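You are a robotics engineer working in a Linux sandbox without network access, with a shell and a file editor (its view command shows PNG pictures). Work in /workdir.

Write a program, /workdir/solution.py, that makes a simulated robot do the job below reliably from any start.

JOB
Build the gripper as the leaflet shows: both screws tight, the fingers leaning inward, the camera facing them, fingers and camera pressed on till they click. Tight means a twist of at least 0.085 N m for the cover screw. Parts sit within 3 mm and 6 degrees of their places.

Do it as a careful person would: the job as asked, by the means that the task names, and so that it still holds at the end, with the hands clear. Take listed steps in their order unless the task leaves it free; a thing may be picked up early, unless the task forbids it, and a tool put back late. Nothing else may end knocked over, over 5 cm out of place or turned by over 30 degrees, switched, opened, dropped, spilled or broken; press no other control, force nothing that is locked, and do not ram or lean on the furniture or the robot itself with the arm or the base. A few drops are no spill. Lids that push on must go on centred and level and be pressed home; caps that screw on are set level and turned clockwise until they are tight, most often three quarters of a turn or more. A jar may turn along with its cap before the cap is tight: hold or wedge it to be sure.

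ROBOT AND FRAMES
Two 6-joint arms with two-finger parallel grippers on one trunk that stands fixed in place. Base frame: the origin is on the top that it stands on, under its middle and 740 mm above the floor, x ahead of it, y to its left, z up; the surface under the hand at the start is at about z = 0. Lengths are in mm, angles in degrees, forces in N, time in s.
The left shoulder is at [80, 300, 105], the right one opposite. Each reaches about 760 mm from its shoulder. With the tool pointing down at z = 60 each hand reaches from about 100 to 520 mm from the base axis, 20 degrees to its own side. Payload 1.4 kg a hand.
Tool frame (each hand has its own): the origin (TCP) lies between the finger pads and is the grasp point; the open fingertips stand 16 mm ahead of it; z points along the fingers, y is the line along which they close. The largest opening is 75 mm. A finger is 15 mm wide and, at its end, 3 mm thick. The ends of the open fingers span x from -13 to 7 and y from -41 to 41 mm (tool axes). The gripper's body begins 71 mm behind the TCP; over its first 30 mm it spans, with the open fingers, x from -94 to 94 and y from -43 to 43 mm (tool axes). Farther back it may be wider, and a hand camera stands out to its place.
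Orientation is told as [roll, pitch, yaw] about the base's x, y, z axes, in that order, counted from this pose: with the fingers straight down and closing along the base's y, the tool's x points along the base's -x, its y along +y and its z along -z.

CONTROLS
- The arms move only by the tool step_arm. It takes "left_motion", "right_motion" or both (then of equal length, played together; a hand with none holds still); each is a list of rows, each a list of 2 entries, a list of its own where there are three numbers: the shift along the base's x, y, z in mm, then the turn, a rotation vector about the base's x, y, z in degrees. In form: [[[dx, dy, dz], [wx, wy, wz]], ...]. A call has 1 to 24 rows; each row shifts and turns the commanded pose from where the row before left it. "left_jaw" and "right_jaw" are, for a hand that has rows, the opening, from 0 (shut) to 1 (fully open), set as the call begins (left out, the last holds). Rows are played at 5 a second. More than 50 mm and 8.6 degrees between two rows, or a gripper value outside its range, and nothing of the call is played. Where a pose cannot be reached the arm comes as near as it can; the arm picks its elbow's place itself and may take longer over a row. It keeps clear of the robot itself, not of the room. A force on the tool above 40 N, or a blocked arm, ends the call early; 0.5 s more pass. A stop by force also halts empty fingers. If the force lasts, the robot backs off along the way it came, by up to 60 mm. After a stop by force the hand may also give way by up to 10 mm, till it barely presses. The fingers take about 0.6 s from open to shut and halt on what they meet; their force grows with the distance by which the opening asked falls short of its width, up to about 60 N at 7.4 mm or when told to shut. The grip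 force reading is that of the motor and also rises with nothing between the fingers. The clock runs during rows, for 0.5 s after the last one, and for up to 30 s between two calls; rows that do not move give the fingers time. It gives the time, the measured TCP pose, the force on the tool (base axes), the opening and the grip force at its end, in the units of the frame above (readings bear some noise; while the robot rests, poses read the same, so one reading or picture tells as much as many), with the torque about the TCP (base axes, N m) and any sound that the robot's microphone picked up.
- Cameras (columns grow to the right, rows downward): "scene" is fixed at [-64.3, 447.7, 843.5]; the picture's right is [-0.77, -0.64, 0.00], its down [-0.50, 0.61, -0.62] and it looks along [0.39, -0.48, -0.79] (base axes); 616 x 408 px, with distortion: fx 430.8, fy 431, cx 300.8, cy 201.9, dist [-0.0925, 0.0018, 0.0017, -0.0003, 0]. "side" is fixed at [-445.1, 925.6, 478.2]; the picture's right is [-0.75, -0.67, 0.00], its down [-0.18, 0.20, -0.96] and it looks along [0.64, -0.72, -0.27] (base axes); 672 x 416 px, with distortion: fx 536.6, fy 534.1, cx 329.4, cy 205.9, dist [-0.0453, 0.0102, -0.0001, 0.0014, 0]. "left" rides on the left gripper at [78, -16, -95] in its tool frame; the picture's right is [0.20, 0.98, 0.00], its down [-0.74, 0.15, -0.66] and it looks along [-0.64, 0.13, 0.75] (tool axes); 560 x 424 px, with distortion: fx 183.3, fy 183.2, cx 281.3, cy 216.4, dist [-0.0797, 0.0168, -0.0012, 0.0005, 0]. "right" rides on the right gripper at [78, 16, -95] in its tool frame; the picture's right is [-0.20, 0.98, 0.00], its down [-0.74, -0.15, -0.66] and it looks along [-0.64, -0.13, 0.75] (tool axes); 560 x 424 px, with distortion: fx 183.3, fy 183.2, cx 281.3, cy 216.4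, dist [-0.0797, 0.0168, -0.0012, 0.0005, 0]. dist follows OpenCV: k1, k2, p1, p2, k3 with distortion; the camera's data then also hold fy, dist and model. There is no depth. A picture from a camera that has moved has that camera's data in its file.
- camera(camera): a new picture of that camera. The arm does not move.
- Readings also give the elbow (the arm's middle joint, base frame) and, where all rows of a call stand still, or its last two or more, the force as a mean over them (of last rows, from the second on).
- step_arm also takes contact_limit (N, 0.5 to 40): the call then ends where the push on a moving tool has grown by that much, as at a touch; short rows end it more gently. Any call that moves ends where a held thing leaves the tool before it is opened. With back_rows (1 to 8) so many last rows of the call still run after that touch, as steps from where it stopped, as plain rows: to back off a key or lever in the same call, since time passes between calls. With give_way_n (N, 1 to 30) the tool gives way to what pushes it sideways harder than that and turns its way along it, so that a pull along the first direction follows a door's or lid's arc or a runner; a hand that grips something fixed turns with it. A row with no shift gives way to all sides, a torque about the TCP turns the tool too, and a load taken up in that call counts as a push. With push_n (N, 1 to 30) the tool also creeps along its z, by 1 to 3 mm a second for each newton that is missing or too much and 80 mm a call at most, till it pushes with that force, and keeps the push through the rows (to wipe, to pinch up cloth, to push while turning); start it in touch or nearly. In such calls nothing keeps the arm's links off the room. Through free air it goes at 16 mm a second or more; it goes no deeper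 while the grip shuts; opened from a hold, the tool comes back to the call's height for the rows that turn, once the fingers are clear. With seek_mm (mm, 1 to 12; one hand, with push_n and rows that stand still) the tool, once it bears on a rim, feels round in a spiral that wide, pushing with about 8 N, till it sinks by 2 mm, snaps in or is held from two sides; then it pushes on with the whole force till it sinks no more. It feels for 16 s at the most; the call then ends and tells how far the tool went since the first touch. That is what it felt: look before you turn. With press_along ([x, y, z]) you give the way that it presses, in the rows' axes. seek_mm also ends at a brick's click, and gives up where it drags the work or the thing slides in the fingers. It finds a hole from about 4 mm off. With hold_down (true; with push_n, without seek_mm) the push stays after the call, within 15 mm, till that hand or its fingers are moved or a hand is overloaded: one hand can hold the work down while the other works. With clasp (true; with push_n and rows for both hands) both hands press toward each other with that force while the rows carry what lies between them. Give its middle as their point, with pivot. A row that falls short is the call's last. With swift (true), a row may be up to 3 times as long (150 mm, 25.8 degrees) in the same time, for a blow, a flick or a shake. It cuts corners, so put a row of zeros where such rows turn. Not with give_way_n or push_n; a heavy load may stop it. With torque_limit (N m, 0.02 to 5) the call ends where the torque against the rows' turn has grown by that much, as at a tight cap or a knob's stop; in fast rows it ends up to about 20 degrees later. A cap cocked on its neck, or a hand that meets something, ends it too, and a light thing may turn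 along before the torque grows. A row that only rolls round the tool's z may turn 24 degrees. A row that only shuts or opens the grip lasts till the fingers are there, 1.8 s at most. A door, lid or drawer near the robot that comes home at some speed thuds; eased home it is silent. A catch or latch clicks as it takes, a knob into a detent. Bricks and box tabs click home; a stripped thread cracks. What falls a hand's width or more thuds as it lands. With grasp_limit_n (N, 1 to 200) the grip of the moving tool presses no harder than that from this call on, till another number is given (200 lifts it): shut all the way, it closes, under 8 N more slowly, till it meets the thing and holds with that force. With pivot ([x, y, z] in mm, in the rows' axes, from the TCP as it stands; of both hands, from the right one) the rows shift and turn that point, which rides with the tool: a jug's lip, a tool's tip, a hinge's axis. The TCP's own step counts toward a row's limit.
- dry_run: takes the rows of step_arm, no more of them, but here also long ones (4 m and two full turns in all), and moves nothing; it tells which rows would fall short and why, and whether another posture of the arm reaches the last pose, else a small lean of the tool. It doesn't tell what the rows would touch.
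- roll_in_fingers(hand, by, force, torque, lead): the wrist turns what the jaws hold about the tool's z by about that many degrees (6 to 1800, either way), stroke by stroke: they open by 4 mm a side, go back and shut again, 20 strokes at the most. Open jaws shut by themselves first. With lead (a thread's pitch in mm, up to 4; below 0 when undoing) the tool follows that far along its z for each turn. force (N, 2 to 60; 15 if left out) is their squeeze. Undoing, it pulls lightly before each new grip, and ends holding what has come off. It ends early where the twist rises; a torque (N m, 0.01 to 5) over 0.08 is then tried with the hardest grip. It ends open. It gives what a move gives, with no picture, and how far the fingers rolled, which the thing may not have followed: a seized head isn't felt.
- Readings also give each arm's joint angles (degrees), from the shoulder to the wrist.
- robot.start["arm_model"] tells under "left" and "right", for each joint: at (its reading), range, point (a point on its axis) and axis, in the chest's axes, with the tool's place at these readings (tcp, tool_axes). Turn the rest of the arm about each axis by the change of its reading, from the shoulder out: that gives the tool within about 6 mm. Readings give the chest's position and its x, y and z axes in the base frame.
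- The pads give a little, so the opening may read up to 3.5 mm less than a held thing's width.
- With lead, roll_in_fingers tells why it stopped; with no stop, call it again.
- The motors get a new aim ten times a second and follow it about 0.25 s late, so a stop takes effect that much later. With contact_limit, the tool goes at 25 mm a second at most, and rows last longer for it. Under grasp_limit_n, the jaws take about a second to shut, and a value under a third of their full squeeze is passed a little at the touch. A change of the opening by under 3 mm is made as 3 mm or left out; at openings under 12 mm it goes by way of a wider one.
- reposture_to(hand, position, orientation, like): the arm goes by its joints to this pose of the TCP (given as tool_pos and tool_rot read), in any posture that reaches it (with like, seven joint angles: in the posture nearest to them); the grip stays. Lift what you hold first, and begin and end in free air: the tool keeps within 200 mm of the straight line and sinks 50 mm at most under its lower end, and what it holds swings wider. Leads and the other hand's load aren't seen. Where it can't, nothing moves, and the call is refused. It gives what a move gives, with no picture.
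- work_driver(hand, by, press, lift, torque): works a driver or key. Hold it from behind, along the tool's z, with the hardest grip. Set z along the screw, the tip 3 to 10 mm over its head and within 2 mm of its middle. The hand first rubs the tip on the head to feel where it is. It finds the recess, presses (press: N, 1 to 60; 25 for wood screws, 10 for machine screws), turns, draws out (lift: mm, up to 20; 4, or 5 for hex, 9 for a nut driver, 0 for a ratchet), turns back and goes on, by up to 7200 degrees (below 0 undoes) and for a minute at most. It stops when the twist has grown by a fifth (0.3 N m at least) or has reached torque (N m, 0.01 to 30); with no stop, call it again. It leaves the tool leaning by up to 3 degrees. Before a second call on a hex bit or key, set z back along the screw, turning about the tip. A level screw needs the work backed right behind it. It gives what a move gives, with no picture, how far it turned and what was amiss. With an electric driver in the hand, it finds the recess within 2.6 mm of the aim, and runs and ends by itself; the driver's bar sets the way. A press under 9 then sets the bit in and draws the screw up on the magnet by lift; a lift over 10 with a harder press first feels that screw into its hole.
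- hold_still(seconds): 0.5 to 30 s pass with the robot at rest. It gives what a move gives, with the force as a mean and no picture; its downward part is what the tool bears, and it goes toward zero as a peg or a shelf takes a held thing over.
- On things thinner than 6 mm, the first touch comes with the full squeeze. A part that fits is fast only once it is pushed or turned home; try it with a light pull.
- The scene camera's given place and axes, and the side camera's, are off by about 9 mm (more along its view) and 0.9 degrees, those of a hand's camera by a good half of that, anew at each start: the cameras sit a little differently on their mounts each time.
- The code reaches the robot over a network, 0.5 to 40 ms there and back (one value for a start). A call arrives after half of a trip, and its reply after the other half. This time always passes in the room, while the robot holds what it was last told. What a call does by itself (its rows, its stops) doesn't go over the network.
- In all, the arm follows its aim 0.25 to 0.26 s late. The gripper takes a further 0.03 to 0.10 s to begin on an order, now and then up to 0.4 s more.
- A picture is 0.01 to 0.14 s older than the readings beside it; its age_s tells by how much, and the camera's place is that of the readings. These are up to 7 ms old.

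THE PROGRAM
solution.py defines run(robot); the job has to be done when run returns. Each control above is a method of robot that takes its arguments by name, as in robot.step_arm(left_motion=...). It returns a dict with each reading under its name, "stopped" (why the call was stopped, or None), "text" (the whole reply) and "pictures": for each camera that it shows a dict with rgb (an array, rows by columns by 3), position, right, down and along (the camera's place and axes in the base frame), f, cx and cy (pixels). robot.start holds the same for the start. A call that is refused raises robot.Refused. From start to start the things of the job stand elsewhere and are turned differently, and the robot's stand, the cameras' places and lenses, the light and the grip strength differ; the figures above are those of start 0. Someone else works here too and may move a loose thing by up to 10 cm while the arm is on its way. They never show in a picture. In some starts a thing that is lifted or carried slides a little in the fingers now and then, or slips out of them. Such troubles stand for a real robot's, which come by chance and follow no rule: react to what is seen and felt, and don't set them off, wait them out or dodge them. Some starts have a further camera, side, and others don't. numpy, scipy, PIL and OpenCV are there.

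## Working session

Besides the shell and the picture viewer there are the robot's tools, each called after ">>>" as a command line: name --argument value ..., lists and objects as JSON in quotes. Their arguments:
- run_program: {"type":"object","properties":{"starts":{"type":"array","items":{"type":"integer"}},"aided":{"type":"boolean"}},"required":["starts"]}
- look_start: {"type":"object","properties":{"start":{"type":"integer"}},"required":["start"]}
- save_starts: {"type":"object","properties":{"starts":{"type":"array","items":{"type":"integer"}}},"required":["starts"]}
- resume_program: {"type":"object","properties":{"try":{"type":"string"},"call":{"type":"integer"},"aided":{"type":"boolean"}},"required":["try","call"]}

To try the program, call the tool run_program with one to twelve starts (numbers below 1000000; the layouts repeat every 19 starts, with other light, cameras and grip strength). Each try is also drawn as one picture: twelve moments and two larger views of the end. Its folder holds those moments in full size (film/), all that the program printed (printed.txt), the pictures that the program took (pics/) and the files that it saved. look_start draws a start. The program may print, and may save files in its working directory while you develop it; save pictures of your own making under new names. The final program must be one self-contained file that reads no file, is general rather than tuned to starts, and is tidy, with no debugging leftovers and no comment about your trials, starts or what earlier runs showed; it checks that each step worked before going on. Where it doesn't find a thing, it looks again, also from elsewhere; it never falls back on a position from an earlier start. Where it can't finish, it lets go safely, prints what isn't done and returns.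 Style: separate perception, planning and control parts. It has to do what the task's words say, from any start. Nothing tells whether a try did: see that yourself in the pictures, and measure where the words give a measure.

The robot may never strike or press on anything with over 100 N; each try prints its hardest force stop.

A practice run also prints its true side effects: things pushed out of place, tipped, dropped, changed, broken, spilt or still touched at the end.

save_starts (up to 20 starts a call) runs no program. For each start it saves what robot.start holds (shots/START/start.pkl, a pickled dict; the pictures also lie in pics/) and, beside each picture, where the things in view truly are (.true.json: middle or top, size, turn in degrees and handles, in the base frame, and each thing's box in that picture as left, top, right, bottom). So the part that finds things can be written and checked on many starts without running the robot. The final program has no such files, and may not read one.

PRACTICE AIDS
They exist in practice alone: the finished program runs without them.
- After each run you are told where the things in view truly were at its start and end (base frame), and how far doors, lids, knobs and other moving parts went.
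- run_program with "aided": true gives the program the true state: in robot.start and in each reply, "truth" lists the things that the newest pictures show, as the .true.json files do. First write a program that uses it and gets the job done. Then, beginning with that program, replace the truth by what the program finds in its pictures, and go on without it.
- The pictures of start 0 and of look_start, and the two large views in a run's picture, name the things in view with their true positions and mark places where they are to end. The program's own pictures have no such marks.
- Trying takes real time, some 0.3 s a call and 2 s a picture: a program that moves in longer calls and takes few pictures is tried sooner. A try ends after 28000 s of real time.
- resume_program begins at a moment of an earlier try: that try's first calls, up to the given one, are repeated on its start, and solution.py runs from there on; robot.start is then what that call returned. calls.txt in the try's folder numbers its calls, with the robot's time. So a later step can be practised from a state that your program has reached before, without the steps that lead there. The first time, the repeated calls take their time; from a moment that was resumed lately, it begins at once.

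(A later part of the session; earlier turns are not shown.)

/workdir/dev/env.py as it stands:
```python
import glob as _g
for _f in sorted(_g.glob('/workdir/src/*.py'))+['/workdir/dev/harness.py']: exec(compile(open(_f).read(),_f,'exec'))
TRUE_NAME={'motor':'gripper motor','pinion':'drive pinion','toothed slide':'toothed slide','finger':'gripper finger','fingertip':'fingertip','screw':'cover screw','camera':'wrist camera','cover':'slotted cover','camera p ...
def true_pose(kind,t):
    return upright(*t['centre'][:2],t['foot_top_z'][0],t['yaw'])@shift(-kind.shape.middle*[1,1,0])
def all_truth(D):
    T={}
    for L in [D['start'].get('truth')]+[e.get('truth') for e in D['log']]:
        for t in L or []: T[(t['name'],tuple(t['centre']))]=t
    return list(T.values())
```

>>> run_program --starts '[0,1,2,3,4,5,6,7,8,9]' --aided true

```text
start 0: the program ran to its end; ended at 87 s after 48 calls; force stops 0; side effects: none; picture: runs/029_start0/film.png
truly, at the start (base frame, mm): gripper motor middle [380.0, 358.0, 19.0], turned -7.0 degrees; drive pinion middle [140.0, 89.0, 5.0], turned -9.0 degrees; toothed slide middle [242.0, 30.0, 14.0], turned -165.0 degrees; toothed slide middle [410.0, 124.0, 14.0], turned -12.0 degrees; slotted cover middle [281.0, 237.0, 8.0], turned 162.0 degrees; fingertip middle [450.0, 7.0, 12.0], turned -83.0 degrees; fingertip middle [496.0, -232.0, 12.0], turned 116.0 degrees; camera post middle [389.0, -215.0, 47.0], turned -98.0 degrees; cover screw middle [368.0, -25.0, 17.0], turned -172.0 degrees; cover screw middle [327.0, -348.0, 9.0], turned 89.0 degrees; gripper finger middle [407.0, 221.0, 30.0], turned 158.0 degrees; gripper finger middle [252.0, -217.0, 30.0], turned 128.0 degrees; wrist camera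 middle [122.0, -187.0, 17.0], turned -36.0 degrees; t-handle hex key middle [382.0, -260.0, 57.0], turned -98.0 degrees; tool holder middle [391.0, -200.0, 13.0], turned -98.0 degrees; parts bin middle [605.0, 370.0, 63.0], turned -90.0 degrees
truly, at the end (base frame, mm): gripper motor middle [380.0, 358.0, 19.0], turned -7.0 degrees; drive pinion middle [140.0, 89.0, 5.0], turned -9.0 degrees; toothed slide middle [242.0, 30.0, 14.0], turned -165.0 degrees; toothed slide middle [410.0, 124.0, 14.0], turned -12.0 degrees; slotted cover middle [281.0, 237.0, 8.0], turned 162.0 degrees; fingertip middle [450.0, 7.0, 12.0], turned -83.0 degrees; fingertip middle [496.0, -232.0, 12.0], turned 116.0 degrees; camera post middle [389.0, -215.0, 47.0], turned -98.0 degrees; cover screw middle [368.0, -25.0, 17.0], turned -172.0 degrees; cover screw middle [327.0, -348.0, 9.0], turned 89.0 degrees; gripper finger middle [407.0, 221.0, 30.0], turned 158.0 degrees; gripper finger middle [252.0, -217.0, 30.0], turned 128.0 degrees; wrist camera middle [122.0, -187.0, 17.0], turned -36.0 degrees; t-handle hex key middle [382.0, -260.0, 57.0], turned -98.0 degrees; tool holder middle [391.0, -200.0, 13.0], turned -98.0 degrees; parts bin middle [605.0, 370.0, 63.0], turned -90.0 degrees
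== survey: call 48, t=87.3

start 1: the program ran to its end; ended at 87 s after 48 calls; force stops 0; side effects: none; picture: runs/029_start1/film.png
truly, at the start (base frame, mm): gripper motor middle [226.0, 126.0, 19.0], turned -125.0 degrees; drive pinion middle [474.0, -42.0, 5.0], turned -14.0 degrees; toothed slide middle [355.0, 155.0, 14.0], turned 109.0 degrees; toothed slide middle [470.0, 203.0, 14.0], turned -128.0 degrees; slotted cover middle [274.0, 295.0, 8.0], turned -170.0 degrees; fingertip middle [223.0, 34.0, 12.0], turned -145.0 degrees; fingertip middle [430.0, -146.0, 12.0], turned -129.0 degrees; camera post middle [502.0, -229.0, 47.0], turned -91.0 degrees; cover screw middle [508.0, -104.0, 9.0], turned -31.0 degrees; cover screw middle [488.0, 25.0, 9.0], turned -18.0 degrees; gripper finger middle [394.0, -331.0, 30.0], turned 33.0 degrees; gripper finger middle [356.0, -112.0, 30.0], turned 120.0 degrees; wrist camera middle [294.0, -245.0, 17.0], turned 161.0 degrees; t-handle hex key middle [501.0, -276.0, 57.0], turned -91.0 degrees; tool holder middle [502.0, -214.0, 13.0], turned -91.0 degrees; parts bin middle [655.0, 370.0, 63.0], turned -90.0 degrees
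truly, at the end (base frame, mm): gripper motor middle [226.0, 126.0, 19.0], turned -125.0 degrees; drive pinion middle [474.0, -42.0, 5.0], turned -14.0 degrees; toothed slide middle [355.0, 155.0, 14.0], turned 109.0 degrees; toothed slide middle [470.0, 203.0, 14.0], turned -128.0 degrees; slotted cover middle [274.0, 295.0, 8.0], turned -170.0 degrees; fingertip middle [223.0, 34.0, 12.0], turned -145.0 degrees; fingertip middle [430.0, -146.0, 12.0], turned -129.0 degrees; camera post middle [502.0, -229.0, 47.0], turned -91.0 degrees; cover screw middle [508.0, -104.0, 9.0], turned -31.0 degrees; cover screw middle [488.0, 25.0, 9.0], turned -18.0 degrees; gripper finger middle [394.0, -331.0, 30.0], turned 33.0 degrees; gripper finger middle [356.0, -112.0, 30.0], turned 120.0 degrees; wrist camera middle [294.0, -245.0, 17.0], turned 161.0 degrees; t-handle hex key middle [501.0, -276.0, 57.0], turned -91.0 degrees; tool holder middle [502.0, -214.0, 13.0], turned -91.0 degrees; parts bin middle [655.0, 370.0, 63.0], turned -90.0 degrees
== survey: call 48, t=86.7

start 2: the program ran to its end; ended at 88 s after 48 calls; force stops 0; side effects: none; picture: runs/029_start2/film.png
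truly, at the start (base frame, mm): gripper motor middle [220.0, 38.0, 19.0], turned 108.0 degrees; drive pinion middle [168.0, 183.0, 5.0], turned 70.0 degrees; toothed slide middle [212.0, -194.0, 14.0], turned -164.0 degrees; toothed slide middle [376.0, 89.0, 14.0], turned 102.0 degrees; slotted cover middle [343.0, 227.0, 8.0], turned -91.0 degrees; fingertip middle [221.0, -131.0, 12.0], turned 75.0 degrees; fingertip middle [203.0, -40.0, 12.0], turned -174.0 degrees; camera post middle [451.0, -300.0, 47.0], turned -101.0 degrees; cover screw middle [266.0, 5.0, 9.0], turned 128.0 degrees; cover screw middle [393.0, -35.0, 17.0], turned -143.0 degrees; gripper finger middle [254.0, -375.0, 30.0], turned 6.0 degrees; gripper finger middle [358.0, -214.0, 30.0], turned 37.0 degrees; wrist camera middle [483.0, -80.0, 17.0], turned -74.0 degrees; t-handle hex key middle [442.0, -346.0, 57.0], turned -101.0 degrees; tool holder middle [454.0, -285.0, 13.0], turned -101.0 degrees; parts bin middle [605.0, 270.0, 63.0], turned -90.0 degrees
truly, at the end (base frame, mm): gripper motor middle [220.0, 38.0, 19.0], turned 108.0 degrees; drive pinion middle [168.0, 183.0, 5.0], turned 70.0 degrees; toothed slide middle [212.0, -194.0, 14.0], turned -164.0 degrees; toothed slide middle [376.0, 89.0, 14.0], turned 102.0 degrees; slotted cover middle [343.0, 227.0, 8.0], turned -91.0 degrees; fingertip middle [221.0, -131.0, 12.0], turned 75.0 degrees; fingertip middle [203.0, -40.0, 12.0], turned -174.0 degrees; camera post middle [451.0, -300.0, 47.0], turned -101.0 degrees; cover screw middle [266.0, 5.0, 9.0], turned 128.0 degrees; cover screw middle [393.0, -35.0, 17.0], turned -143.0 degrees; gripper finger middle [254.0, -375.0, 30.0], turned 6.0 degrees; gripper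 finger middle [358.0, -214.0, 30.0], turned 37.0 degrees; wrist camera middle [483.0, -80.0, 17.0], turned -74.0 degrees; t-handle hex key middle [442.0, -346.0, 57.0], turned -101.0 degrees; tool holder middle [454.0, -285.0, 13.0], turned -101.0 degrees; parts bin middle [605.0, 430.0, 63.0], turned -88.0 degrees
== survey: call 48, t=88.2

start 3: the program ran to its end; ended at 87 s after 48 calls; force stops 0; side effects: none; picture: runs/029_start3/film.png
truly, at the start (base frame, mm): gripper motor middle [249.0, 414.0, 19.0], turned -113.0 degrees; drive pinion middle [290.0, 217.0, 5.0], turned 26.0 degrees; toothed slide middle [233.0, 87.0, 14.0], turned 12.0 degrees; toothed slide middle [367.0, 253.0, 14.0], turned 103.0 degrees; slotted cover middle [465.0, 215.0, 8.0], turned -92.0 degrees; fingertip middle [308.0, 48.0, 12.0], turned 179.0 degrees; fingertip middle [379.0, -150.0, 12.0], turned -171.0 degrees; camera post middle [481.0, -234.0, 47.0], turned -93.0 degrees; cover screw middle [508.0, 259.0, 9.0], turned 104.0 degrees; cover screw middle [350.0, -296.0, 9.0], turned 83.0 degrees; gripper finger middle [212.0, 166.0, 30.0], turned 117.0 degrees; gripper finger middle [335.0, -81.0, 30.0], turned 128.0 degrees; wrist camera middle [508.0, -14.0, 17.0], turned 66.0 degrees; t-handle hex key middle [478.0, -281.0, 57.0], turned -93.0 degrees; tool holder middle [481.0, -219.0, 13.0], turned -93.0 degrees; parts bin middle [655.0, 420.0, 63.0], turned -90.0 degrees
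truly, at the end (base frame, mm): gripper motor middle [249.0, 414.0, 19.0], turned -113.0 degrees; drive pinion middle [290.0, 217.0, 5.0], turned 26.0 degrees; toothed slide middle [233.0, 87.0, 14.0], turned 12.0 degrees; toothed slide middle [367.0, 253.0, 14.0], turned 103.0 degrees; slotted cover middle [465.0, 215.0, 8.0], turned -92.0 degrees; fingertip middle [308.0, 48.0, 12.0], turned 179.0 degrees; fingertip middle [379.0, -150.0, 12.0], turned -171.0 degrees; camera post middle [481.0, -234.0, 47.0], turned -93.0 degrees; cover screw middle [508.0, 259.0, 9.0], turned 104.0 degrees; cover screw middle [350.0, -296.0, 9.0], turned 83.0 degrees; gripper finger middle [212.0, 166.0, 30.0], turned 117.0 degrees; gripper finger middle [335.0, -81.0, 30.0], turned 128.0 degrees; wrist camera middle [508.0, -14.0, 17.0], turned 66.0 degrees; t-handle hex key middle [478.0, -281.0, 57.0], turned -93.0 degrees; tool holder middle [481.0, -219.0, 13.0], turned -93.0 degrees; parts bin middle [655.0, 420.0, 63.0], turned -90.0 degrees
== survey: call 48, t=86.7

start 4: the program ran to its end; ended at 87 s after 48 calls; force stops 0; side effects: none; picture: runs/029_start4/film.png
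truly, at the start (base frame, mm): gripper motor middle [497.0, -56.0, 19.0], turned 82.0 degrees; drive pinion middle [265.0, 85.0, 5.0], turned 139.0 degrees; toothed slide middle [426.0, 137.0, 14.0], turned -96.0 degrees; toothed slide middle [147.0, 226.0, 14.0], turned -68.0 degrees; slotted cover middle [405.0, 260.0, 8.0], turned -21.0 degrees; fingertip middle [240.0, 218.0, 12.0], turned -121.0 degrees; fingertip middle [243.0, -221.0, 12.0], turned 67.0 degrees; camera post middle [398.0, -206.0, 47.0], turned -101.0 degrees; cover screw middle [292.0, -38.0, 9.0], turned 134.0 degrees; cover screw middle [375.0, -74.0, 9.0], turned 177.0 degrees; gripper finger middle [298.0, 155.0, 30.0], turned 72.0 degrees; gripper finger middle [505.0, -119.0, 30.0], turned 49.0 degrees; wrist camera middle [187.0, -264.0, 17.0], turned 33.0 degrees; t-handle hex key middle [388.0, -251.0, 57.0], turned -101.0 degrees; tool holder middle [400.0, -191.0, 13.0], turned -101.0 degrees; parts bin middle [655.0, 370.0, 63.0], turned -90.0 degrees
truly, at the end (base frame, mm): gripper motor middle [497.0, -56.0, 19.0], turned 82.0 degrees; drive pinion middle [265.0, 85.0, 5.0], turned 139.0 degrees; toothed slide middle [426.0, 137.0, 14.0], turned -96.0 degrees; toothed slide middle [147.0, 226.0, 14.0], turned -68.0 degrees; slotted cover middle [405.0, 260.0, 8.0], turned -21.0 degrees; fingertip middle [240.0, 218.0, 12.0], turned -121.0 degrees; fingertip middle [243.0, -221.0, 12.0], turned 67.0 degrees; camera post middle [398.0, -206.0, 47.0], turned -101.0 degrees; cover screw middle [292.0, -38.0, 9.0], turned 134.0 degrees; cover screw middle [375.0, -74.0, 9.0], turned 177.0 degrees; gripper finger middle [298.0, 155.0, 30.0], turned 72.0 degrees; gripper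 finger middle [505.0, -119.0, 30.0], turned 49.0 degrees; wrist camera middle [187.0, -264.0, 17.0], turned 33.0 degrees; t-handle hex key middle [388.0, -251.0, 57.0], turned -101.0 degrees; tool holder middle [400.0, -191.0, 13.0], turned -101.0 degrees; parts bin middle [655.0, 370.0, 63.0], turned -90.0 degrees
== survey: call 48, t=86.7

start 5: the program ran to its end; ended at 87 s after 49 calls; force stops 0; side effects: none; picture: runs/029_start5/film.png
truly, at the start (base frame, mm): gripper motor middle [513.0, 58.0, 19.0], turned -103.0 degrees; drive pinion middle [516.0, 225.0, 5.0], turned 94.0 degrees; toothed slide middle [207.0, 246.0, 14.0], turned -34.0 degrees; toothed slide middle [466.0, 228.0, 14.0], turned -83.0 degrees; slotted cover middle [458.0, 448.0, 8.0], turned 86.0 degrees; fingertip middle [547.0, -190.0, 12.0], turned -90.0 degrees; fingertip middle [298.0, -24.0, 12.0], turned 150.0 degrees; camera post middle [438.0, -99.0, 47.0], turned -88.0 degrees; cover screw middle [255.0, -34.0, 9.0], turned 178.0 degrees; cover screw middle [522.0, 158.0, 9.0], turned 130.0 degrees; gripper finger middle [191.0, 4.0, 30.0], turned -113.0 degrees; gripper finger middle [281.0, -192.0, 30.0], turned 98.0 degrees; wrist camera middle [401.0, -229.0, 17.0], turned -139.0 degrees; t-handle hex key middle [440.0, -146.0, 57.0], turned -88.0 degrees; tool holder middle [438.0, -84.0, 13.0], turned -88.0 degrees; filament spool middle [665.0, -350.0, 31.0], turned -71.0 degrees
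truly, at the end (base frame, mm): gripper motor middle [513.0, 58.0, 19.0], turned -103.0 degrees; drive pinion middle [516.0, 225.0, 5.0], turned 94.0 degrees; toothed slide middle [207.0, 246.0, 14.0], turned -34.0 degrees; toothed slide middle [466.0, 228.0, 14.0], turned -83.0 degrees; slotted cover middle [458.0, 448.0, 8.0], turned 86.0 degrees; fingertip middle [547.0, -190.0, 12.0], turned -90.0 degrees; fingertip middle [298.0, -24.0, 12.0], turned 150.0 degrees; camera post middle [438.0, -99.0, 47.0], turned -88.0 degrees; cover screw middle [255.0, -34.0, 9.0], turned 178.0 degrees; cover screw middle [522.0, 158.0, 9.0], turned 130.0 degrees; gripper finger middle [191.0, 4.0, 30.0], turned -113.0 degrees; gripper finger middle [281.0, -192.0, 30.0], turned 98.0 degrees; wrist camera middle [401.0, -229.0, 17.0], turned -139.0 degrees; t-handle hex key middle [440.0, -146.0, 57.0], turned -88.0 degrees; tool holder middle [438.0, -84.0, 13.0], turned -88.0 degrees; filament spool middle [665.0, -350.0, 31.0], turned -71.0 degrees
== survey: call 49, t=87.2

start 6: the program ran to its end; ended at 88 s after 48 calls; force stops 0; side effects: none; picture: runs/029_start6/film.png
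truly, at the start (base frame, mm): gripper motor middle [322.0, 78.0, 19.0], turned -133.0 degrees; drive pinion middle [323.0, 359.0, 5.0], turned 151.0 degrees; toothed slide middle [189.0, 211.0, 14.0], turned 141.0 degrees; toothed slide middle [274.0, 431.0, 14.0], turned -11.0 degrees; slotted cover middle [351.0, 216.0, 8.0], turned 76.0 degrees; fingertip middle [179.0, -257.0, 12.0], turned -5.0 degrees; fingertip middle [233.0, -141.0, 12.0], turned 83.0 degrees; camera post middle [359.0, -148.0, 47.0], turned -99.0 degrees; cover screw middle [156.0, 43.0, 9.0], turned 152.0 degrees; gripper finger middle [106.0, -79.0, 30.0], turned 27.0 degrees; gripper finger middle [-42.0, -155.0, 30.0], turned -156.0 degrees; wrist camera middle [191.0, -78.0, 17.0], turned -101.0 degrees; t-handle hex key middle [352.0, -195.0, 57.0], turned -99.0 degrees; filament spool middle [515.0, -400.0, 31.0], turned -71.0 degrees; parts bin middle [505.0, 420.0, 63.0], turned -90.0 degrees; tool holder middle [362.0, -133.0, 13.0], turned -99.0 degrees
truly, at the end (base frame, mm): gripper motor middle [322.0, 78.0, 19.0], turned -133.0 degrees; drive pinion middle [323.0, 359.0, 5.0], turned 151.0 degrees; toothed slide middle [189.0, 211.0, 14.0], turned 141.0 degrees; toothed slide middle [274.0, 431.0, 14.0], turned -11.0 degrees; slotted cover middle [351.0, 216.0, 8.0], turned 76.0 degrees; fingertip middle [233.0, -141.0, 12.0], turned 83.0 degrees; camera post middle [359.0, -148.0, 47.0], turned -99.0 degrees; gripper finger middle [106.0, -79.0, 30.0], turned 27.0 degrees; gripper finger middle [-42.0, -155.0, 30.0], turned -156.0 degrees; wrist camera middle [191.0, -78.0, 17.0], turned -101.0 degrees; t-handle hex key middle [352.0, -195.0, 57.0], turned -99.0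 degrees; parts bin middle [505.0, 420.0, 63.0], turned -90.0 degrees; filament spool middle [515.0, -400.0, 31.0], turned -71.0 degrees; tool holder middle [362.0, -133.0, 13.0], turned -99.0 degrees; parts bin middle [505.0, 580.0, 63.0], turned -88.0 degrees; leaflet middle [519.0, 70.0, 133.0], turned -90.0 degrees
== survey: call 48, t=87.7

start 7: the program ran to its end; ended at 87 s after 48 calls; force stops 0; side effects: none; picture: runs/029_start7/film.png
truly, at the start (base frame, mm): gripper motor middle [303.0, -83.0, 19.0], turned -129.0 degrees; drive pinion middle [452.0, 331.0, 5.0], turned -118.0 degrees; toothed slide middle [180.0, 22.0, 14.0], turned -115.0 degrees; toothed slide middle [239.0, 220.0, 14.0], turned 11.0 degrees; slotted cover middle [442.0, 221.0, 8.0], turned -76.0 degrees; fingertip middle [375.0, -161.0, 12.0], turned 94.0 degrees; fingertip middle [374.0, -199.0, 12.0], turned -107.0 degrees; camera post middle [506.0, -164.0, 47.0], turned -72.0 degrees; cover screw middle [444.0, -74.0, 9.0], turned -38.0 degrees; cover screw middle [472.0, -18.0, 9.0], turned -109.0 degrees; gripper finger middle [239.0, -143.0, 30.0], turned 82.0 degrees; gripper finger middle [486.0, 92.0, 30.0], turned 120.0 degrees; wrist camera middle [501.0, -286.0, 17.0], turned 93.0 degrees; t-handle hex key middle [521.0, -209.0, 57.0], turned -72.0 degrees; tool holder middle [502.0, -150.0, 13.0], turned -72.0 degrees; parts bin middle [655.0, 370.0, 63.0], turned -90.0 degrees
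truly, at the end (base frame, mm): gripper motor middle [303.0, -83.0, 19.0], turned -129.0 degrees; drive pinion middle [452.0, 331.0, 5.0], turned -118.0 degrees; toothed slide middle [180.0, 22.0, 14.0], turned -115.0 degrees; toothed slide middle [239.0, 220.0, 14.0], turned 11.0 degrees; slotted cover middle [442.0, 221.0, 8.0], turned -76.0 degrees; fingertip middle [375.0, -161.0, 12.0], turned 94.0 degrees; fingertip middle [374.0, -199.0, 12.0], turned -107.0 degrees; camera post middle [506.0, -164.0, 47.0], turned -72.0 degrees; cover screw middle [444.0, -74.0, 9.0], turned -38.0 degrees; cover screw middle [472.0, -18.0, 9.0], turned -109.0 degrees; gripper finger middle [239.0, -143.0, 30.0], turned 82.0 degrees; gripper finger middle [486.0, 92.0, 30.0], turned 120.0 degrees; wrist camera middle [501.0, -286.0, 17.0], turned 93.0 degrees; t-handle hex key middle [521.0, -209.0, 57.0], turned -72.0 degrees; tool holder middle [502.0, -150.0, 13.0], turned -72.0 degrees; parts bin middle [655.0, 370.0, 63.0], turned -90.0 degrees
== survey: call 48, t=86.8

start 8: the program ran to its end; ended at 87 s after 48 calls; force stops 0; side effects: none; picture: runs/029_start8/film.png
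truly, at the start (base frame, mm): gripper motor middle [288.0, -33.0, 19.0], turned -169.0 degrees; drive pinion middle [433.0, 457.0, 5.0], turned -150.0 degrees; toothed slide middle [215.0, 313.0, 14.0], turned 117.0 degrees; toothed slide middle [322.0, 326.0, 14.0], turned -57.0 degrees; slotted cover middle [483.0, 301.0, 8.0], turned -46.0 degrees; fingertip middle [457.0, 158.0, 12.0], turned 180.0 degrees; fingertip middle [524.0, 160.0, 12.0], turned 143.0 degrees; camera post middle [484.0, -90.0, 47.0], turned -76.0 degrees; cover screw middle [465.0, 126.0, 9.0], turned 98.0 degrees; cover screw middle [428.0, -15.0, 9.0], turned 124.0 degrees; gripper finger middle [358.0, -6.0, 30.0], turned 135.0 degrees; gripper finger middle [491.0, 89.0, 30.0], turned 171.0 degrees; wrist camera middle [169.0, -240.0, 17.0], turned -51.0 degrees; t-handle hex key middle [496.0, -136.0, 57.0], turned -76.0 degrees; tool holder middle [481.0, -75.0, 13.0], turned -76.0 degrees; filament spool middle [665.0, -350.0, 31.0], turned -71.0 degrees
truly, at the end (base frame, mm): gripper motor middle [288.0, -33.0, 19.0], turned -169.0 degrees; drive pinion middle [433.0, 457.0, 5.0], turned -150.0 degrees; toothed slide middle [215.0, 313.0, 14.0], turned 117.0 degrees; toothed slide middle [322.0, 326.0, 14.0], turned -57.0 degrees; slotted cover middle [483.0, 301.0, 8.0], turned -46.0 degrees; fingertip middle [457.0, 158.0, 12.0], turned 180.0 degrees; fingertip middle [524.0, 160.0, 12.0], turned 143.0 degrees; camera post middle [484.0, -90.0, 47.0], turned -76.0 degrees; cover screw middle [465.0, 126.0, 9.0], turned 98.0 degrees; cover screw middle [428.0, -15.0, 9.0], turned 124.0 degrees; gripper finger middle [358.0, -6.0, 30.0], turned 135.0 degrees; gripper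 finger middle [491.0, 89.0, 30.0], turned 171.0 degrees; wrist camera middle [169.0, -240.0, 17.0], turned -51.0 degrees; t-handle hex key middle [496.0, -136.0, 57.0], turned -76.0 degrees; tool holder middle [481.0, -75.0, 13.0], turned -76.0 degrees; filament spool middle [665.0, -350.0, 31.0], turned -71.0 degrees
== survey: call 48, t=87.2

start 9: the program ran to its end; ended at 88 s after 48 calls; force stops 0; side effects: none; picture: runs/029_start9/film.png
truly, at the start (base frame, mm): gripper motor middle [214.0, -104.0, 19.0], turned 26.0 degrees; drive pinion middle [418.0, 155.0, 5.0], turned -102.0 degrees; toothed slide middle [125.0, 222.0, 14.0], turned -1.0 degrees; toothed slide middle [347.0, 236.0, 14.0], turned 64.0 degrees; slotted cover middle [505.0, 27.0, 8.0], turned -94.0 degrees; fingertip middle [349.0, -97.0, 12.0], turned -123.0 degrees; fingertip middle [383.0, -270.0, 12.0], turned -11.0 degrees; camera post middle [452.0, -229.0, 47.0], turned -91.0 degrees; cover screw middle [546.0, 144.0, 9.0], turned 122.0 degrees; cover screw middle [531.0, -107.0, 9.0], turned -20.0 degrees; gripper finger middle [256.0, -216.0, 30.0], turned 42.0 degrees; gripper finger middle [411.0, -80.0, 30.0], turned -104.0 degrees; wrist camera middle [266.0, 98.0, 17.0], turned 24.0 degrees; t-handle hex key middle [451.0, -276.0, 57.0], turned -91.0 degrees; tool holder middle [453.0, -214.0, 13.0], turned -91.0 degrees; parts bin middle [655.0, 370.0, 63.0], turned -90.0 degrees
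truly, at the end (base frame, mm): gripper motor middle [214.0, -104.0, 19.0], turned 26.0 degrees; drive pinion middle [418.0, 155.0, 5.0], turned -102.0 degrees; toothed slide middle [125.0, 222.0, 14.0], turned -1.0 degrees; toothed slide middle [347.0, 236.0, 14.0], turned 64.0 degrees; slotted cover middle [505.0, 27.0, 8.0], turned -94.0 degrees; fingertip middle [349.0, -97.0, 12.0], turned -123.0 degrees; fingertip middle [383.0, -270.0, 12.0], turned -11.0 degrees; camera post middle [452.0, -229.0, 47.0], turned -91.0 degrees; cover screw middle [546.0, 144.0, 9.0], turned 122.0 degrees; cover screw middle [531.0, -107.0, 9.0], turned -20.0 degrees; gripper finger middle [256.0, -216.0, 30.0], turned 42.0 degrees; gripper finger middle [411.0, -80.0, 30.0], turned -104.0 degrees; wrist camera middle [266.0, 98.0, 17.0], turned 24.0 degrees; t-handle hex key middle [451.0, -276.0, 57.0], turned -91.0 degrees; tool holder middle [453.0, -214.0, 13.0], turned -91.0 degrees; parts bin middle [655.0, 370.0, 63.0], turned -90.0 degrees
== survey: call 48, t=87.9
```

```bash
cd /workdir; ls; wc -l src/*.py dev/*.py; cat solution.py; ls runs | tail -20
```

```text
dev
pics
runs
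shots
show_true.py
solution.py
src
start0
   104 src/a_geometry.py
   127 src/b_shape.py
   156 src/c_parts.py
   155 src/d_arm.py
   243 src/e_vision.py
   204 src/f_belief.py
   250 src/g_scene.py
    53 src/h_clutter.py
   290 src/i_plan.py
   219 src/j_control.py
   386 src/k_job.py
    51 dev/batch.py
     8 dev/batch2.py
    15 dev/col.py
    32 dev/collect.py
    26 dev/cov.py
     9 dev/d1.py
    10 dev/env.py
    49 dev/exp.py
    49 dev/exp_old.py
    28 dev/f1.py
    16 dev/f2.py
    69 dev/fing.py
   114 dev/fitlib.py
    85 dev/harness.py
    11 dev/lay.py
     9 dev/leaf.py
   148 dev/lib0.py
     9 dev/m2.py
     6 dev/m3.py
    72 dev/models.py
    31 dev/mont.py
     8 dev/t1.py
    34 dev/t2.py
    23 dev/t3.py
    31 dev/t4.py
    24 dev/t5.py
    14 dev/t6.py
    10 dev/tc.py
    11 dev/tcl.py
    24 dev/ts.py
    12 dev/ts2.py
  3225 total
import sys; sys.path.insert(0,'/workdir/dev')
from env import *
def run(robot):
    b=Builder(Spy(robot)); b.survey(); checkpoint(b,'survey')
019_start0
020_start0
021_start0
022_start0
023_start0
024_start0
025_start0
026_start0
027_start0
028_start0
029_start0
029_start1
029_start2
029_start3
029_start4
029_start5
029_start6
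029_start7
029_start8
029_start9
```

```bash
cd /workdir; cat src/a_geometry.py src/b_shape.py src/c_parts.py
```

```text
"""Builds the gripper of the leaflet with two soft arms and their hand cameras.

Parts of the program: geometry, shapes, perception, planning, control, the job.
Lengths are in mm and angles in degrees unless a name says otherwise.
"""
import copy
import itertools
from dataclasses import dataclass, field
from functools import partial

import cv2
import numpy as np
from scipy import ndimage
from scipy.spatial.transform import Rotation

# ----------------------------------------------------------------------------
# Geometry
# ----------------------------------------------------------------------------

EX, EY, EZ = np.eye(3)
TOOL_DOWN = np.diag([-1.0, 1.0, -1.0])
norm = np.linalg.norm


def rot(vector):
    """Rotation matrix of a rotation vector."""
    return cv2.Rodrigues(np.radians(np.asarray(vector, float)))[0]


def rotvec(matrix):
    return Rotation.from_matrix(matrix).as_rotvec(degrees=True)


def frame(rotation=None, place=None):
    pose = np.eye(4)
    if rotation is not None:
        pose[:3, :3] = rotation
    if place is not None:
        pose[:3, 3] = place
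    return pose


def upright(x, y, z, yaw=0.0):
    return frame(rot([0, 0, yaw]), [x, y, z])


def shift(vector):
    return frame(None, vector)


def inv(pose):
    return frame(pose[:3, :3].T, -pose[:3, :3].T @ pose[:3, 3])


def apply(pose, points):
    return np.asarray(points, float) @ pose[:3, :3].T + pose[:3, 3]


def nudge(step):
    """The small motion given by a shift and a rotation vector."""
    return frame(rot(step[3:]), step[:3])


def as_step(pose):
    return np.r_[pose[:3, 3], rotvec(pose[:3, :3])]


def turned_about(point, vector):
    matrix = rot(vector)
    return frame(matrix, point - matrix @ point)


def skew(v):
    return np.array([[0, -v[2], v[1]], [v[2], 0, -v[0]], [-v[1], v[0], 0]])


def adjoint(pose):
    """Carries a small motion from the axes of pose into those of its parent."""
    matrix = np.zeros((6, 6))
    matrix[:3, :3] = matrix[3:, 3:] = pose[:3, :3]
    matrix[:3, 3:] = np.radians(skew(pose[:3, 3]) @ pose[:3, :3])
    return matrix


def unit(v):
    v = np.asarray(v, float)
    return v / (norm(v, axis=-1, keepdims=True) + 1e-12)


def orthonormal(matrix):
    u, _, v = np.linalg.svd(matrix)
    return u @ v


def wrap(angle, period=360.0):
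    return (angle + period / 2) % period - period / 2


def yaw_of(pose):
    return np.degrees(np.arctan2(pose[1, 0], pose[0, 0]))


def angle_between(a, b):
    return np.degrees(np.arccos(np.clip(unit(a) @ unit(b), -1, 1)))


# ----------------------------------------------------------------------------
# Shapes
# ----------------------------------------------------------------------------

def ring(outline, z):
    outline = np.asarray(outline, float)
    return np.c_[outline, np.full(len(outline), z)]


def oblong(length, width, radius=0.0, at=(0, 0)):
    """Anticlockwise outline of a rectangle with round corners."""
    points = []
    for k, (sx, sy) in enumerate([(1, 1), (-1, 1), (-1, -1), (1, -1)]):
        for a in np.radians(90 * k + (np.linspace(0, 90, 4) if radius else np.zeros(1))):
            points.append([sx * (length / 2 - radius) + radius * np.cos(a),
                           sy * (width / 2 - radius) + radius * np.sin(a)])
    return np.array(points) + at


def disc(diameter, at=(0, 0), sides=16):
    a = np.arange(sides) * 2 * np.pi / sides
    return diameter / 2 / np.cos(np.pi / sides) ** 0.5 * np.c_[np.cos(a), np.sin(a)] + at


class Shape:
    """A solid made of lofts and holes, kept as signed triangles and as edges."""

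    def __init__(self):
        self._triangles, self._edges = [], []

    @classmethod
    def joined(cls, posed):
        """One shape made of several that are only shifted."""
        whole = cls()
        for shape, pose in posed:
            by = pose[:3, 3]
            whole._triangles += [(a + by, b + by, c + by, *rest) for a, b, c, *rest in shape._triangles]
            whole._edges += [(a + by, b + by, *rest) for a, b, *rest in shape._edges]
        return whole

    def prism(self, outline, bottom, top, **options):
        return self.loft([ring(outline, bottom), ring(outline, top)], **options)

    def loft(self, rings, kind="solid", paint=0, soft=(), mute=(), pose=None):
        """Adds a body through the rings, from the lowest up.

        kind is solid, boss (stands on another body), pocket, bore, or cover (only hides).
        The creases of the soft rings are blunt; mute rings give no edges at all.
        """
        rings = np.array(rings, float)
        up = EZ
        if pose is not None:
            rings, up = apply(pose, rings), pose[:3, 2]
        ahead = np.roll(rings, -1, axis=1)
        sides = unit(np.cross(ahead[1:] - rings[:-1], rings[1:] - ahead[:-1]))
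        hollow = kind in ("pocket", "bore")
        if hollow:
            sides = -sides
        under = up if kind in ("boss", "pocket") else -up
        count = rings.shape[1]
        for k, i in itertools.product(range(len(rings) - 1), range(count)):
            self._triangles.append((rings[k, i], ahead[k, i], ahead[k + 1, i], sides[k, i], 1))
            self._triangles.append((rings[k, i], ahead[k + 1, i], rings[k + 1, i], sides[k, i], 1))
        caps = [(rings[-1], up, -1 if hollow else 1)]
        if kind != "boss":
            caps.append((rings[0], under, -1 if kind == "bore" else 1))
        for points, normal, sign in caps:
            for b, c in zip(points[1:-1], points[2:]):
                winding = np.sign(np.cross(b - points[0], c - points[0]) @ up)
                self._triangles.append((points[0], b, c, normal, sign * winding))
        if kind == "cover":
            return self
        faces = [np.tile(under, (count, 1)), *sides, np.tile(up, (count, 1))]
        for k, i in itertools.product(range(len(rings)), range(count)):
            if k not in mute:
                self._edges.append((rings[k, i], ahead[k, i], faces[k][i], faces[k + 1][i], k in soft, paint))
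            if k + 1 < len(rings):
                self._edges.append((rings[k, i], rings[k + 1, i], sides[k, i - 1], sides[k, i], False, paint))
        return self

    def finish(self, spacing=1.5):
        a, b, c, self.normal, self.sign = map(np.array, zip(*self._triangles))
        self.corners = np.stack([a, b, c], 1)
        self.low, self.high = self.corners.min((0, 1)), self.corners.max((0, 1))
        self.middle = (self.low + self.high) / 2
        self.radius = norm(self.high - self.low) / 2
        self.start, self.end, first, second, soft, paint = map(np.array, zip(*self._edges))
        length = norm(self.end - self.start, axis=1)
        counts = np.maximum(1, np.round(length / spacing)).astype(int)
        self.edge = np.repeat(np.arange(len(counts)), counts)
        self.along = np.concatenate([(np.arange(n) + 0.5) / n for n in counts])
        k = self.edge
        self.point = self.start[k] + (self.end - self.start)[k] * self.along[:, None]
        self.tangent = unit(self.end - self.start)[k]
        self.length = (length / counts)[k]
        self.first, self.second, self.soft, self.paint = first[k], second[k], soft[k], paint[k]
        self.crease = (self.first * self.second).sum(1) < np.cos(np.radians(35))
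        return self

    def hides(self, eye, points, spare=0.0):
        """Which of the points lie behind this body as seen from eye, or within spare of being so."""
        rays = points - eye
        distance = norm(rays, axis=1)
        near = norm(np.cross(rays, self.middle - eye), axis=1) < (self.radius + spare) * distance
        hidden = np.zeros(len(points), bool)
        if not near.any():
            return hidden
        corners = self.corners - eye
        height = (corners[:, 0] * self.normal).sum(1)
        front = height < -1e-6
        corners = corners[front]
        walls = np.cross(corners, np.roll(corners, -1, axis=1))
        walls *= np.sign((walls[:, 0] * corners[:, 2]).sum(1))[:, None, None]
        rays = (rays * (1 - 0.4 / distance)[:, None])[near]
        if spare:
            aside = spare * unit(np.cross(rays, [0.3, 0.5, 0.8]))
            above = np.cross(unit(rays), aside)
            rays = np.vstack([rays + aside, rays - aside, rays + above, rays - above])
        rays = rays.astype(np.float32)
        inside = rays @ (self.normal[front] / height[front, None]).T.astype(np.float32) > 1
        for k in range(3):
            inside &= rays @ walls[:, k].T.astype(np.float32) > 0
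        behind = inside.astype(np.float32) @ self.sign[front].astype(np.float32) > 0.5
        hidden[near] = behind.reshape(-1, near.sum()).any(0)
        return hidden


# ----------------------------------------------------------------------------
# The parts, and where the leaflet puts them
# ----------------------------------------------------------------------------

WOOD, DARK, PALE, BLUE, TEAL, GOLD, ORANGE, RED, BLACK = range(9)
TRAY, RIM, LID = 52.05, 62.55, 66.5
FORWARD = frame(rot([90, 0, 0]))


def chamfered(length, width, bottom, top, chamfer, at=(0, 0), radius=0.0):
    outline = oblong(length, width, radius, at)
    return [ring(outline, bottom), ring(outline, top - chamfer),
            ring(oblong(length - 2 * chamfer, width - 2 * chamfer, 0.6 * radius, at), top)]


def eared_outline():
    body, ear = oblong(124, 63, 4), oblong(22, 80, 5.7)
    return np.vstack([body[:4], [[11, 31.5]], ear[:8], [[-11, 31.5]], body[4:12],
                      [[-11, -31.5]], ear[8:], [[11, -31.5]], body[12:]])


def housing_shape():
    shape = Shape().prism(oblong(159.1, 121.2, at=(0, 9.05)), 0, 8, paint=PALE, mute=(0,))
    for x, y in itertools.product((70, -70), (60.05, -41.95)):
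        shape.prism(disc(8.5, (x, y), 12), 8, 12, kind="boss", paint=DARK, soft=(1,))
    shape.prism(eared_outline(), 20.1, RIM, paint=PALE)
    shape.prism(oblong(111, 47.8), TRAY, RIM, kind="pocket", paint=PALE, soft=(0,))
    shape.prism(oblong(40.55, 24.6), 25, TRAY, kind="pocket", paint=PALE, mute=(0,))
    for k in (1, -1):
        shape.prism(disc(6.3, (0, 32 * k), 12), RIM - 10, RIM, kind="pocket", paint=PALE, mute=(0,))
        shape.prism(disc(4.1, (50 * k, 27.5 * k), 8), RIM, RIM + 3.3, kind="boss", paint=PALE, soft=(0, 1))
    shape.prism(oblong(22.15, 18.25, at=(0, 53)), 20.1, TRAY, paint=PALE)
    shape.prism(oblong(14.3, 8.35, at=(0, 53)), 30, TRAY, kind="pocket", paint=PALE, mute=(0,))
    return shape.finish(2.5)


def motor_shape():
    shape = Shape().prism(oblong(40, 24.2, 1.5), 0, 27, paint=DARK)
    shape.prism(disc(14.2), 27, 28.2, kind="boss", paint=PALE, soft=(0,))
    shape.loft(chamfered(6.1, 6.1, 28.2, 38, 1.25), kind="boss", paint=PALE, soft=(1,))
    return shape.finish(1.2)


def pinion_shape():
    tooth = np.array([[9.55, -1.42], [12, -1.46], [14, -0.55], [14, 0.55], [12, 1.46], [9.55, 1.42]])
    outline = np.vstack([tooth @ rot([0, 0, 30 * k])[:2, :2].T for k in range(12)])
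    return Shape().prism(outline, 0, 8.9, paint=GOLD).prism(oblong(6.4, 6.4), 0, 8.9, kind="bore", paint=GOLD).finish(1)


def rack_shape():
    """Its origin lies under the peg."""
    outline = [[-54, -23.5], [8, -23.5], [8, 8.05], [-8, 8.05], [-8, -14.45]]
    for x in -14 - 2 * np.pi * np.arange(7):
        outline += [[x + 2.3, -14.45], [x + 0.67, -10.03], [x - 0.67, -10.03], [max(x - 2.3, -54), -14.45]]
    shape = Shape().prism(outline, 0, 9.9, paint=BLUE)
    return shape.loft(chamfered(10, 12, 9.9, 28, 1.5), kind="boss", paint=BLUE, soft=(1,)).finish(1.2)


def cover_shape():
    shape = Shape().prism(eared_outline(), 0, 3.9, paint=PALE)
    for k in (1, -1):
        for outline in (disc(6.7, (0, 32 * k), 12), disc(4.7, (50 * k, 27.5 * k), 10), oblong(30.9, 13, at=(36 * k, 0))):
            shape.prism(outline, 0, 3.9, kind="bore", paint=PALE)
    knob = [ring(disc(d, sides=24), z) for d, z in ((21.9, 3.9), (21.9, 14.6), (20, 16))]
    return shape.loft(knob, kind="boss", paint=PALE, soft=(0, 1, 2)).finish(2)


def screw_shape():
    shape = Shape().loft([ring(disc(d), z) for d, z in ((4.8, 0), (5.9, 0.6), (5.9, 12))], paint=BLACK, soft=(0, 1, 2))
    shape.loft([ring(disc(d), z) for d, z in ((9.9, 12), (9.9, 17.5), (9, 18))], paint=BLACK, soft=(1, 2))
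    return shape.prism(disc(5.2), 15, 18, kind="pocket", paint=BLACK, mute=(0,), soft=(1,)).finish(0.8)


def finger_shape():
    """Its origin lies under its socket, and it leans toward -x."""
    foot = oblong(20, 22.1)
    shape = Shape().loft([ring(foot, 0), ring(foot, 18.1), ring(oblong(10, 16, at=(-19, 0)), 46.5)], paint=DARK)
    return shape.prism(oblong(6, 10, at=(-19, 0)), 46.5, 60, kind="boss", paint=DARK).finish(1.2)


def tip_shape():
    return Shape().loft(chamfered(14, 18, 0, 23, 2, radius=2), paint=ORANGE, soft=(1, 2)).finish(1)


def post_shape():
    return Shape().loft(chamfered(14, 8, 0, 85, 1.2), paint=PALE, soft=(1,)).finish(1.5)


def camera_shape():
    """Its lens looks along -y."""
    shape = Shape().loft(chamfered(42, 24, 0, 34, 1.5, radius=3), paint=TEAL, soft=(1, 2))
    return shape.prism(disc(17.6, (0, 20.2)), 12, 20, kind="boss", paint=DARK, soft=(1,), pose=FORWARD).finish(1.2)


def holder_shape():
    return Shape().prism(oblong(170, 60), 0, 26, paint=PALE).finish(3)


def box(length, width, bottom, top, at=(0, 0)):
    return np.array([[at[0] - length / 2, at[1] - width / 2, bottom], [at[0] + length / 2, at[1] + width / 2, top]])


@dataclass(eq=False)
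class Kind:
    """A sort of thing. It looks the same when turned by period; marks are (place, normal, colour)."""
    name: str
    shape: Shape
    colour: int
    period: float
    boxes: list
    count: int = 1
    marks: list = ()


HOUSING = Kind("housing", housing_shape(), PALE, 360,
               [box(159, 121, 0, 8, (0, 9)), box(22, 18, 20, TRAY, (0, 53)), box(124, 63, 8, TRAY)]
               + [box(124, 7.6, TRAY, RIM, (0, 27.7 * k)) for k in (1, -1)]
               + [box(6.5, 63, TRAY, RIM, (58.75 * k, 0)) for k in (1, -1)]
               + [box(22, 9, 20, RIM, (0, 35.5 * k)) for k in (1, -1)]
               + [box(4, 4, RIM, RIM + 3.3, (50 * k, 27.5 * k)) for k in (1, -1)]
               + [box(8.5, 8.5, 8, 12, at) for at in itertools.product((70, -70), (60, -42))])
HOLDER = Kind("tool holder", holder_shape(), PALE, 180, [box(170, 60, 0, 26)])
MOTOR = Kind("motor", motor_shape(), DARK, 360, [box(40, 24, 0, 27), box(6, 6, 27, 38)],
             marks=[([x, -12.1, z], -EY, TEAL) for x in (-12, 0, 12) for z in (9.5, 17)])
PINION = Kind("pinion", pinion_shape(), GOLD, 90, [box(28, 14, 0, 9), box(14, 28, 0, 9), box(23, 23, 0, 9)])
RACK = Kind("toothed slide", rack_shape(), BLUE, 360,
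            [box(62, 13.5, 0, 10, (-23, -16.75)), box(16, 31.5, 0, 10, (0, -7.75)), box(10, 12, 10, 28)], 2)
COVER = Kind("cover", cover_shape(), PALE, 180, [box(124, 63, 0, 4), box(22, 80, 0, 4), box(20, 20, 4, 16)])
SCREW = Kind("screw", screw_shape(), BLACK, 0, [box(5, 5, 0, 12), box(9, 9, 12, 18)], 2)
FINGER = Kind("finger", finger_shape(), DARK, 360,
              [box(20, 22, 0, 20), box(23, 21.5, 20, 29, (-4, 0)), box(20, 20, 29, 38, (-10.5, 0)),
               box(17, 18, 38, 46.5, (-16, 0)), box(6, 10, 46.5, 60, (-19, 0))], 2)
TIP = Kind("fingertip", tip_shape(), ORANGE, 180, [box(14, 18, 0, 23)], 2)
POST = Kind("camera post", post_shape(), PALE, 180, [box(14, 8, 0, 85)])
CAMERA = Kind("camera", camera_shape(), TEAL, 360, [box(42, 24, 0, 34), box(17, 8, 11.5, 29, (0, -16))])


KEY = Kind("key", Shape().prism(oblong(16, 56), 92, 106, paint=RED).finish(2), RED, 180, [box(20, 60, 88, 108), box(8, 8, 22, 88)])


JAW_PROFILE = np.array([[15.5, -4.3, 0, 2.75], [0.5, -17.9, 0, 5.3], [-11.3, -28.9, 0.8, 7.5],
                        [-31.5, -47.5, 2.1, 15.8], [-50.5, -67.6, 3.5, 24], [-64, -94, 3.5, 25], [-74, -94, 3.5, 25]])
JAW_FRONT = 6.6


def jaw_shape(side):
    """The robot's own finger on that side of the tool, the jaws being shut."""
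    rings = [ring((np.array([[JAW_FRONT, inner], [JAW_FRONT, outer], [rear, outer], [rear, inner]]) * [1, side])[::side], z)
             for z, rear, inner, outer in JAW_PROFILE[::-1]]
    return Shape().loft(rings[2:], paint=DARK, mute=(0, 1, 2, 3)).loft(rings[:3], kind="cover").finish(1.5)


JAWS = {side: jaw_shape(side) for side in (1, -1)}
PALM = Shape().prism(oblong(102, 90, at=(-44, 0)), -100, -56).prism(disc(64, (-44, 0), 8), -200, -100).finish(50)
```

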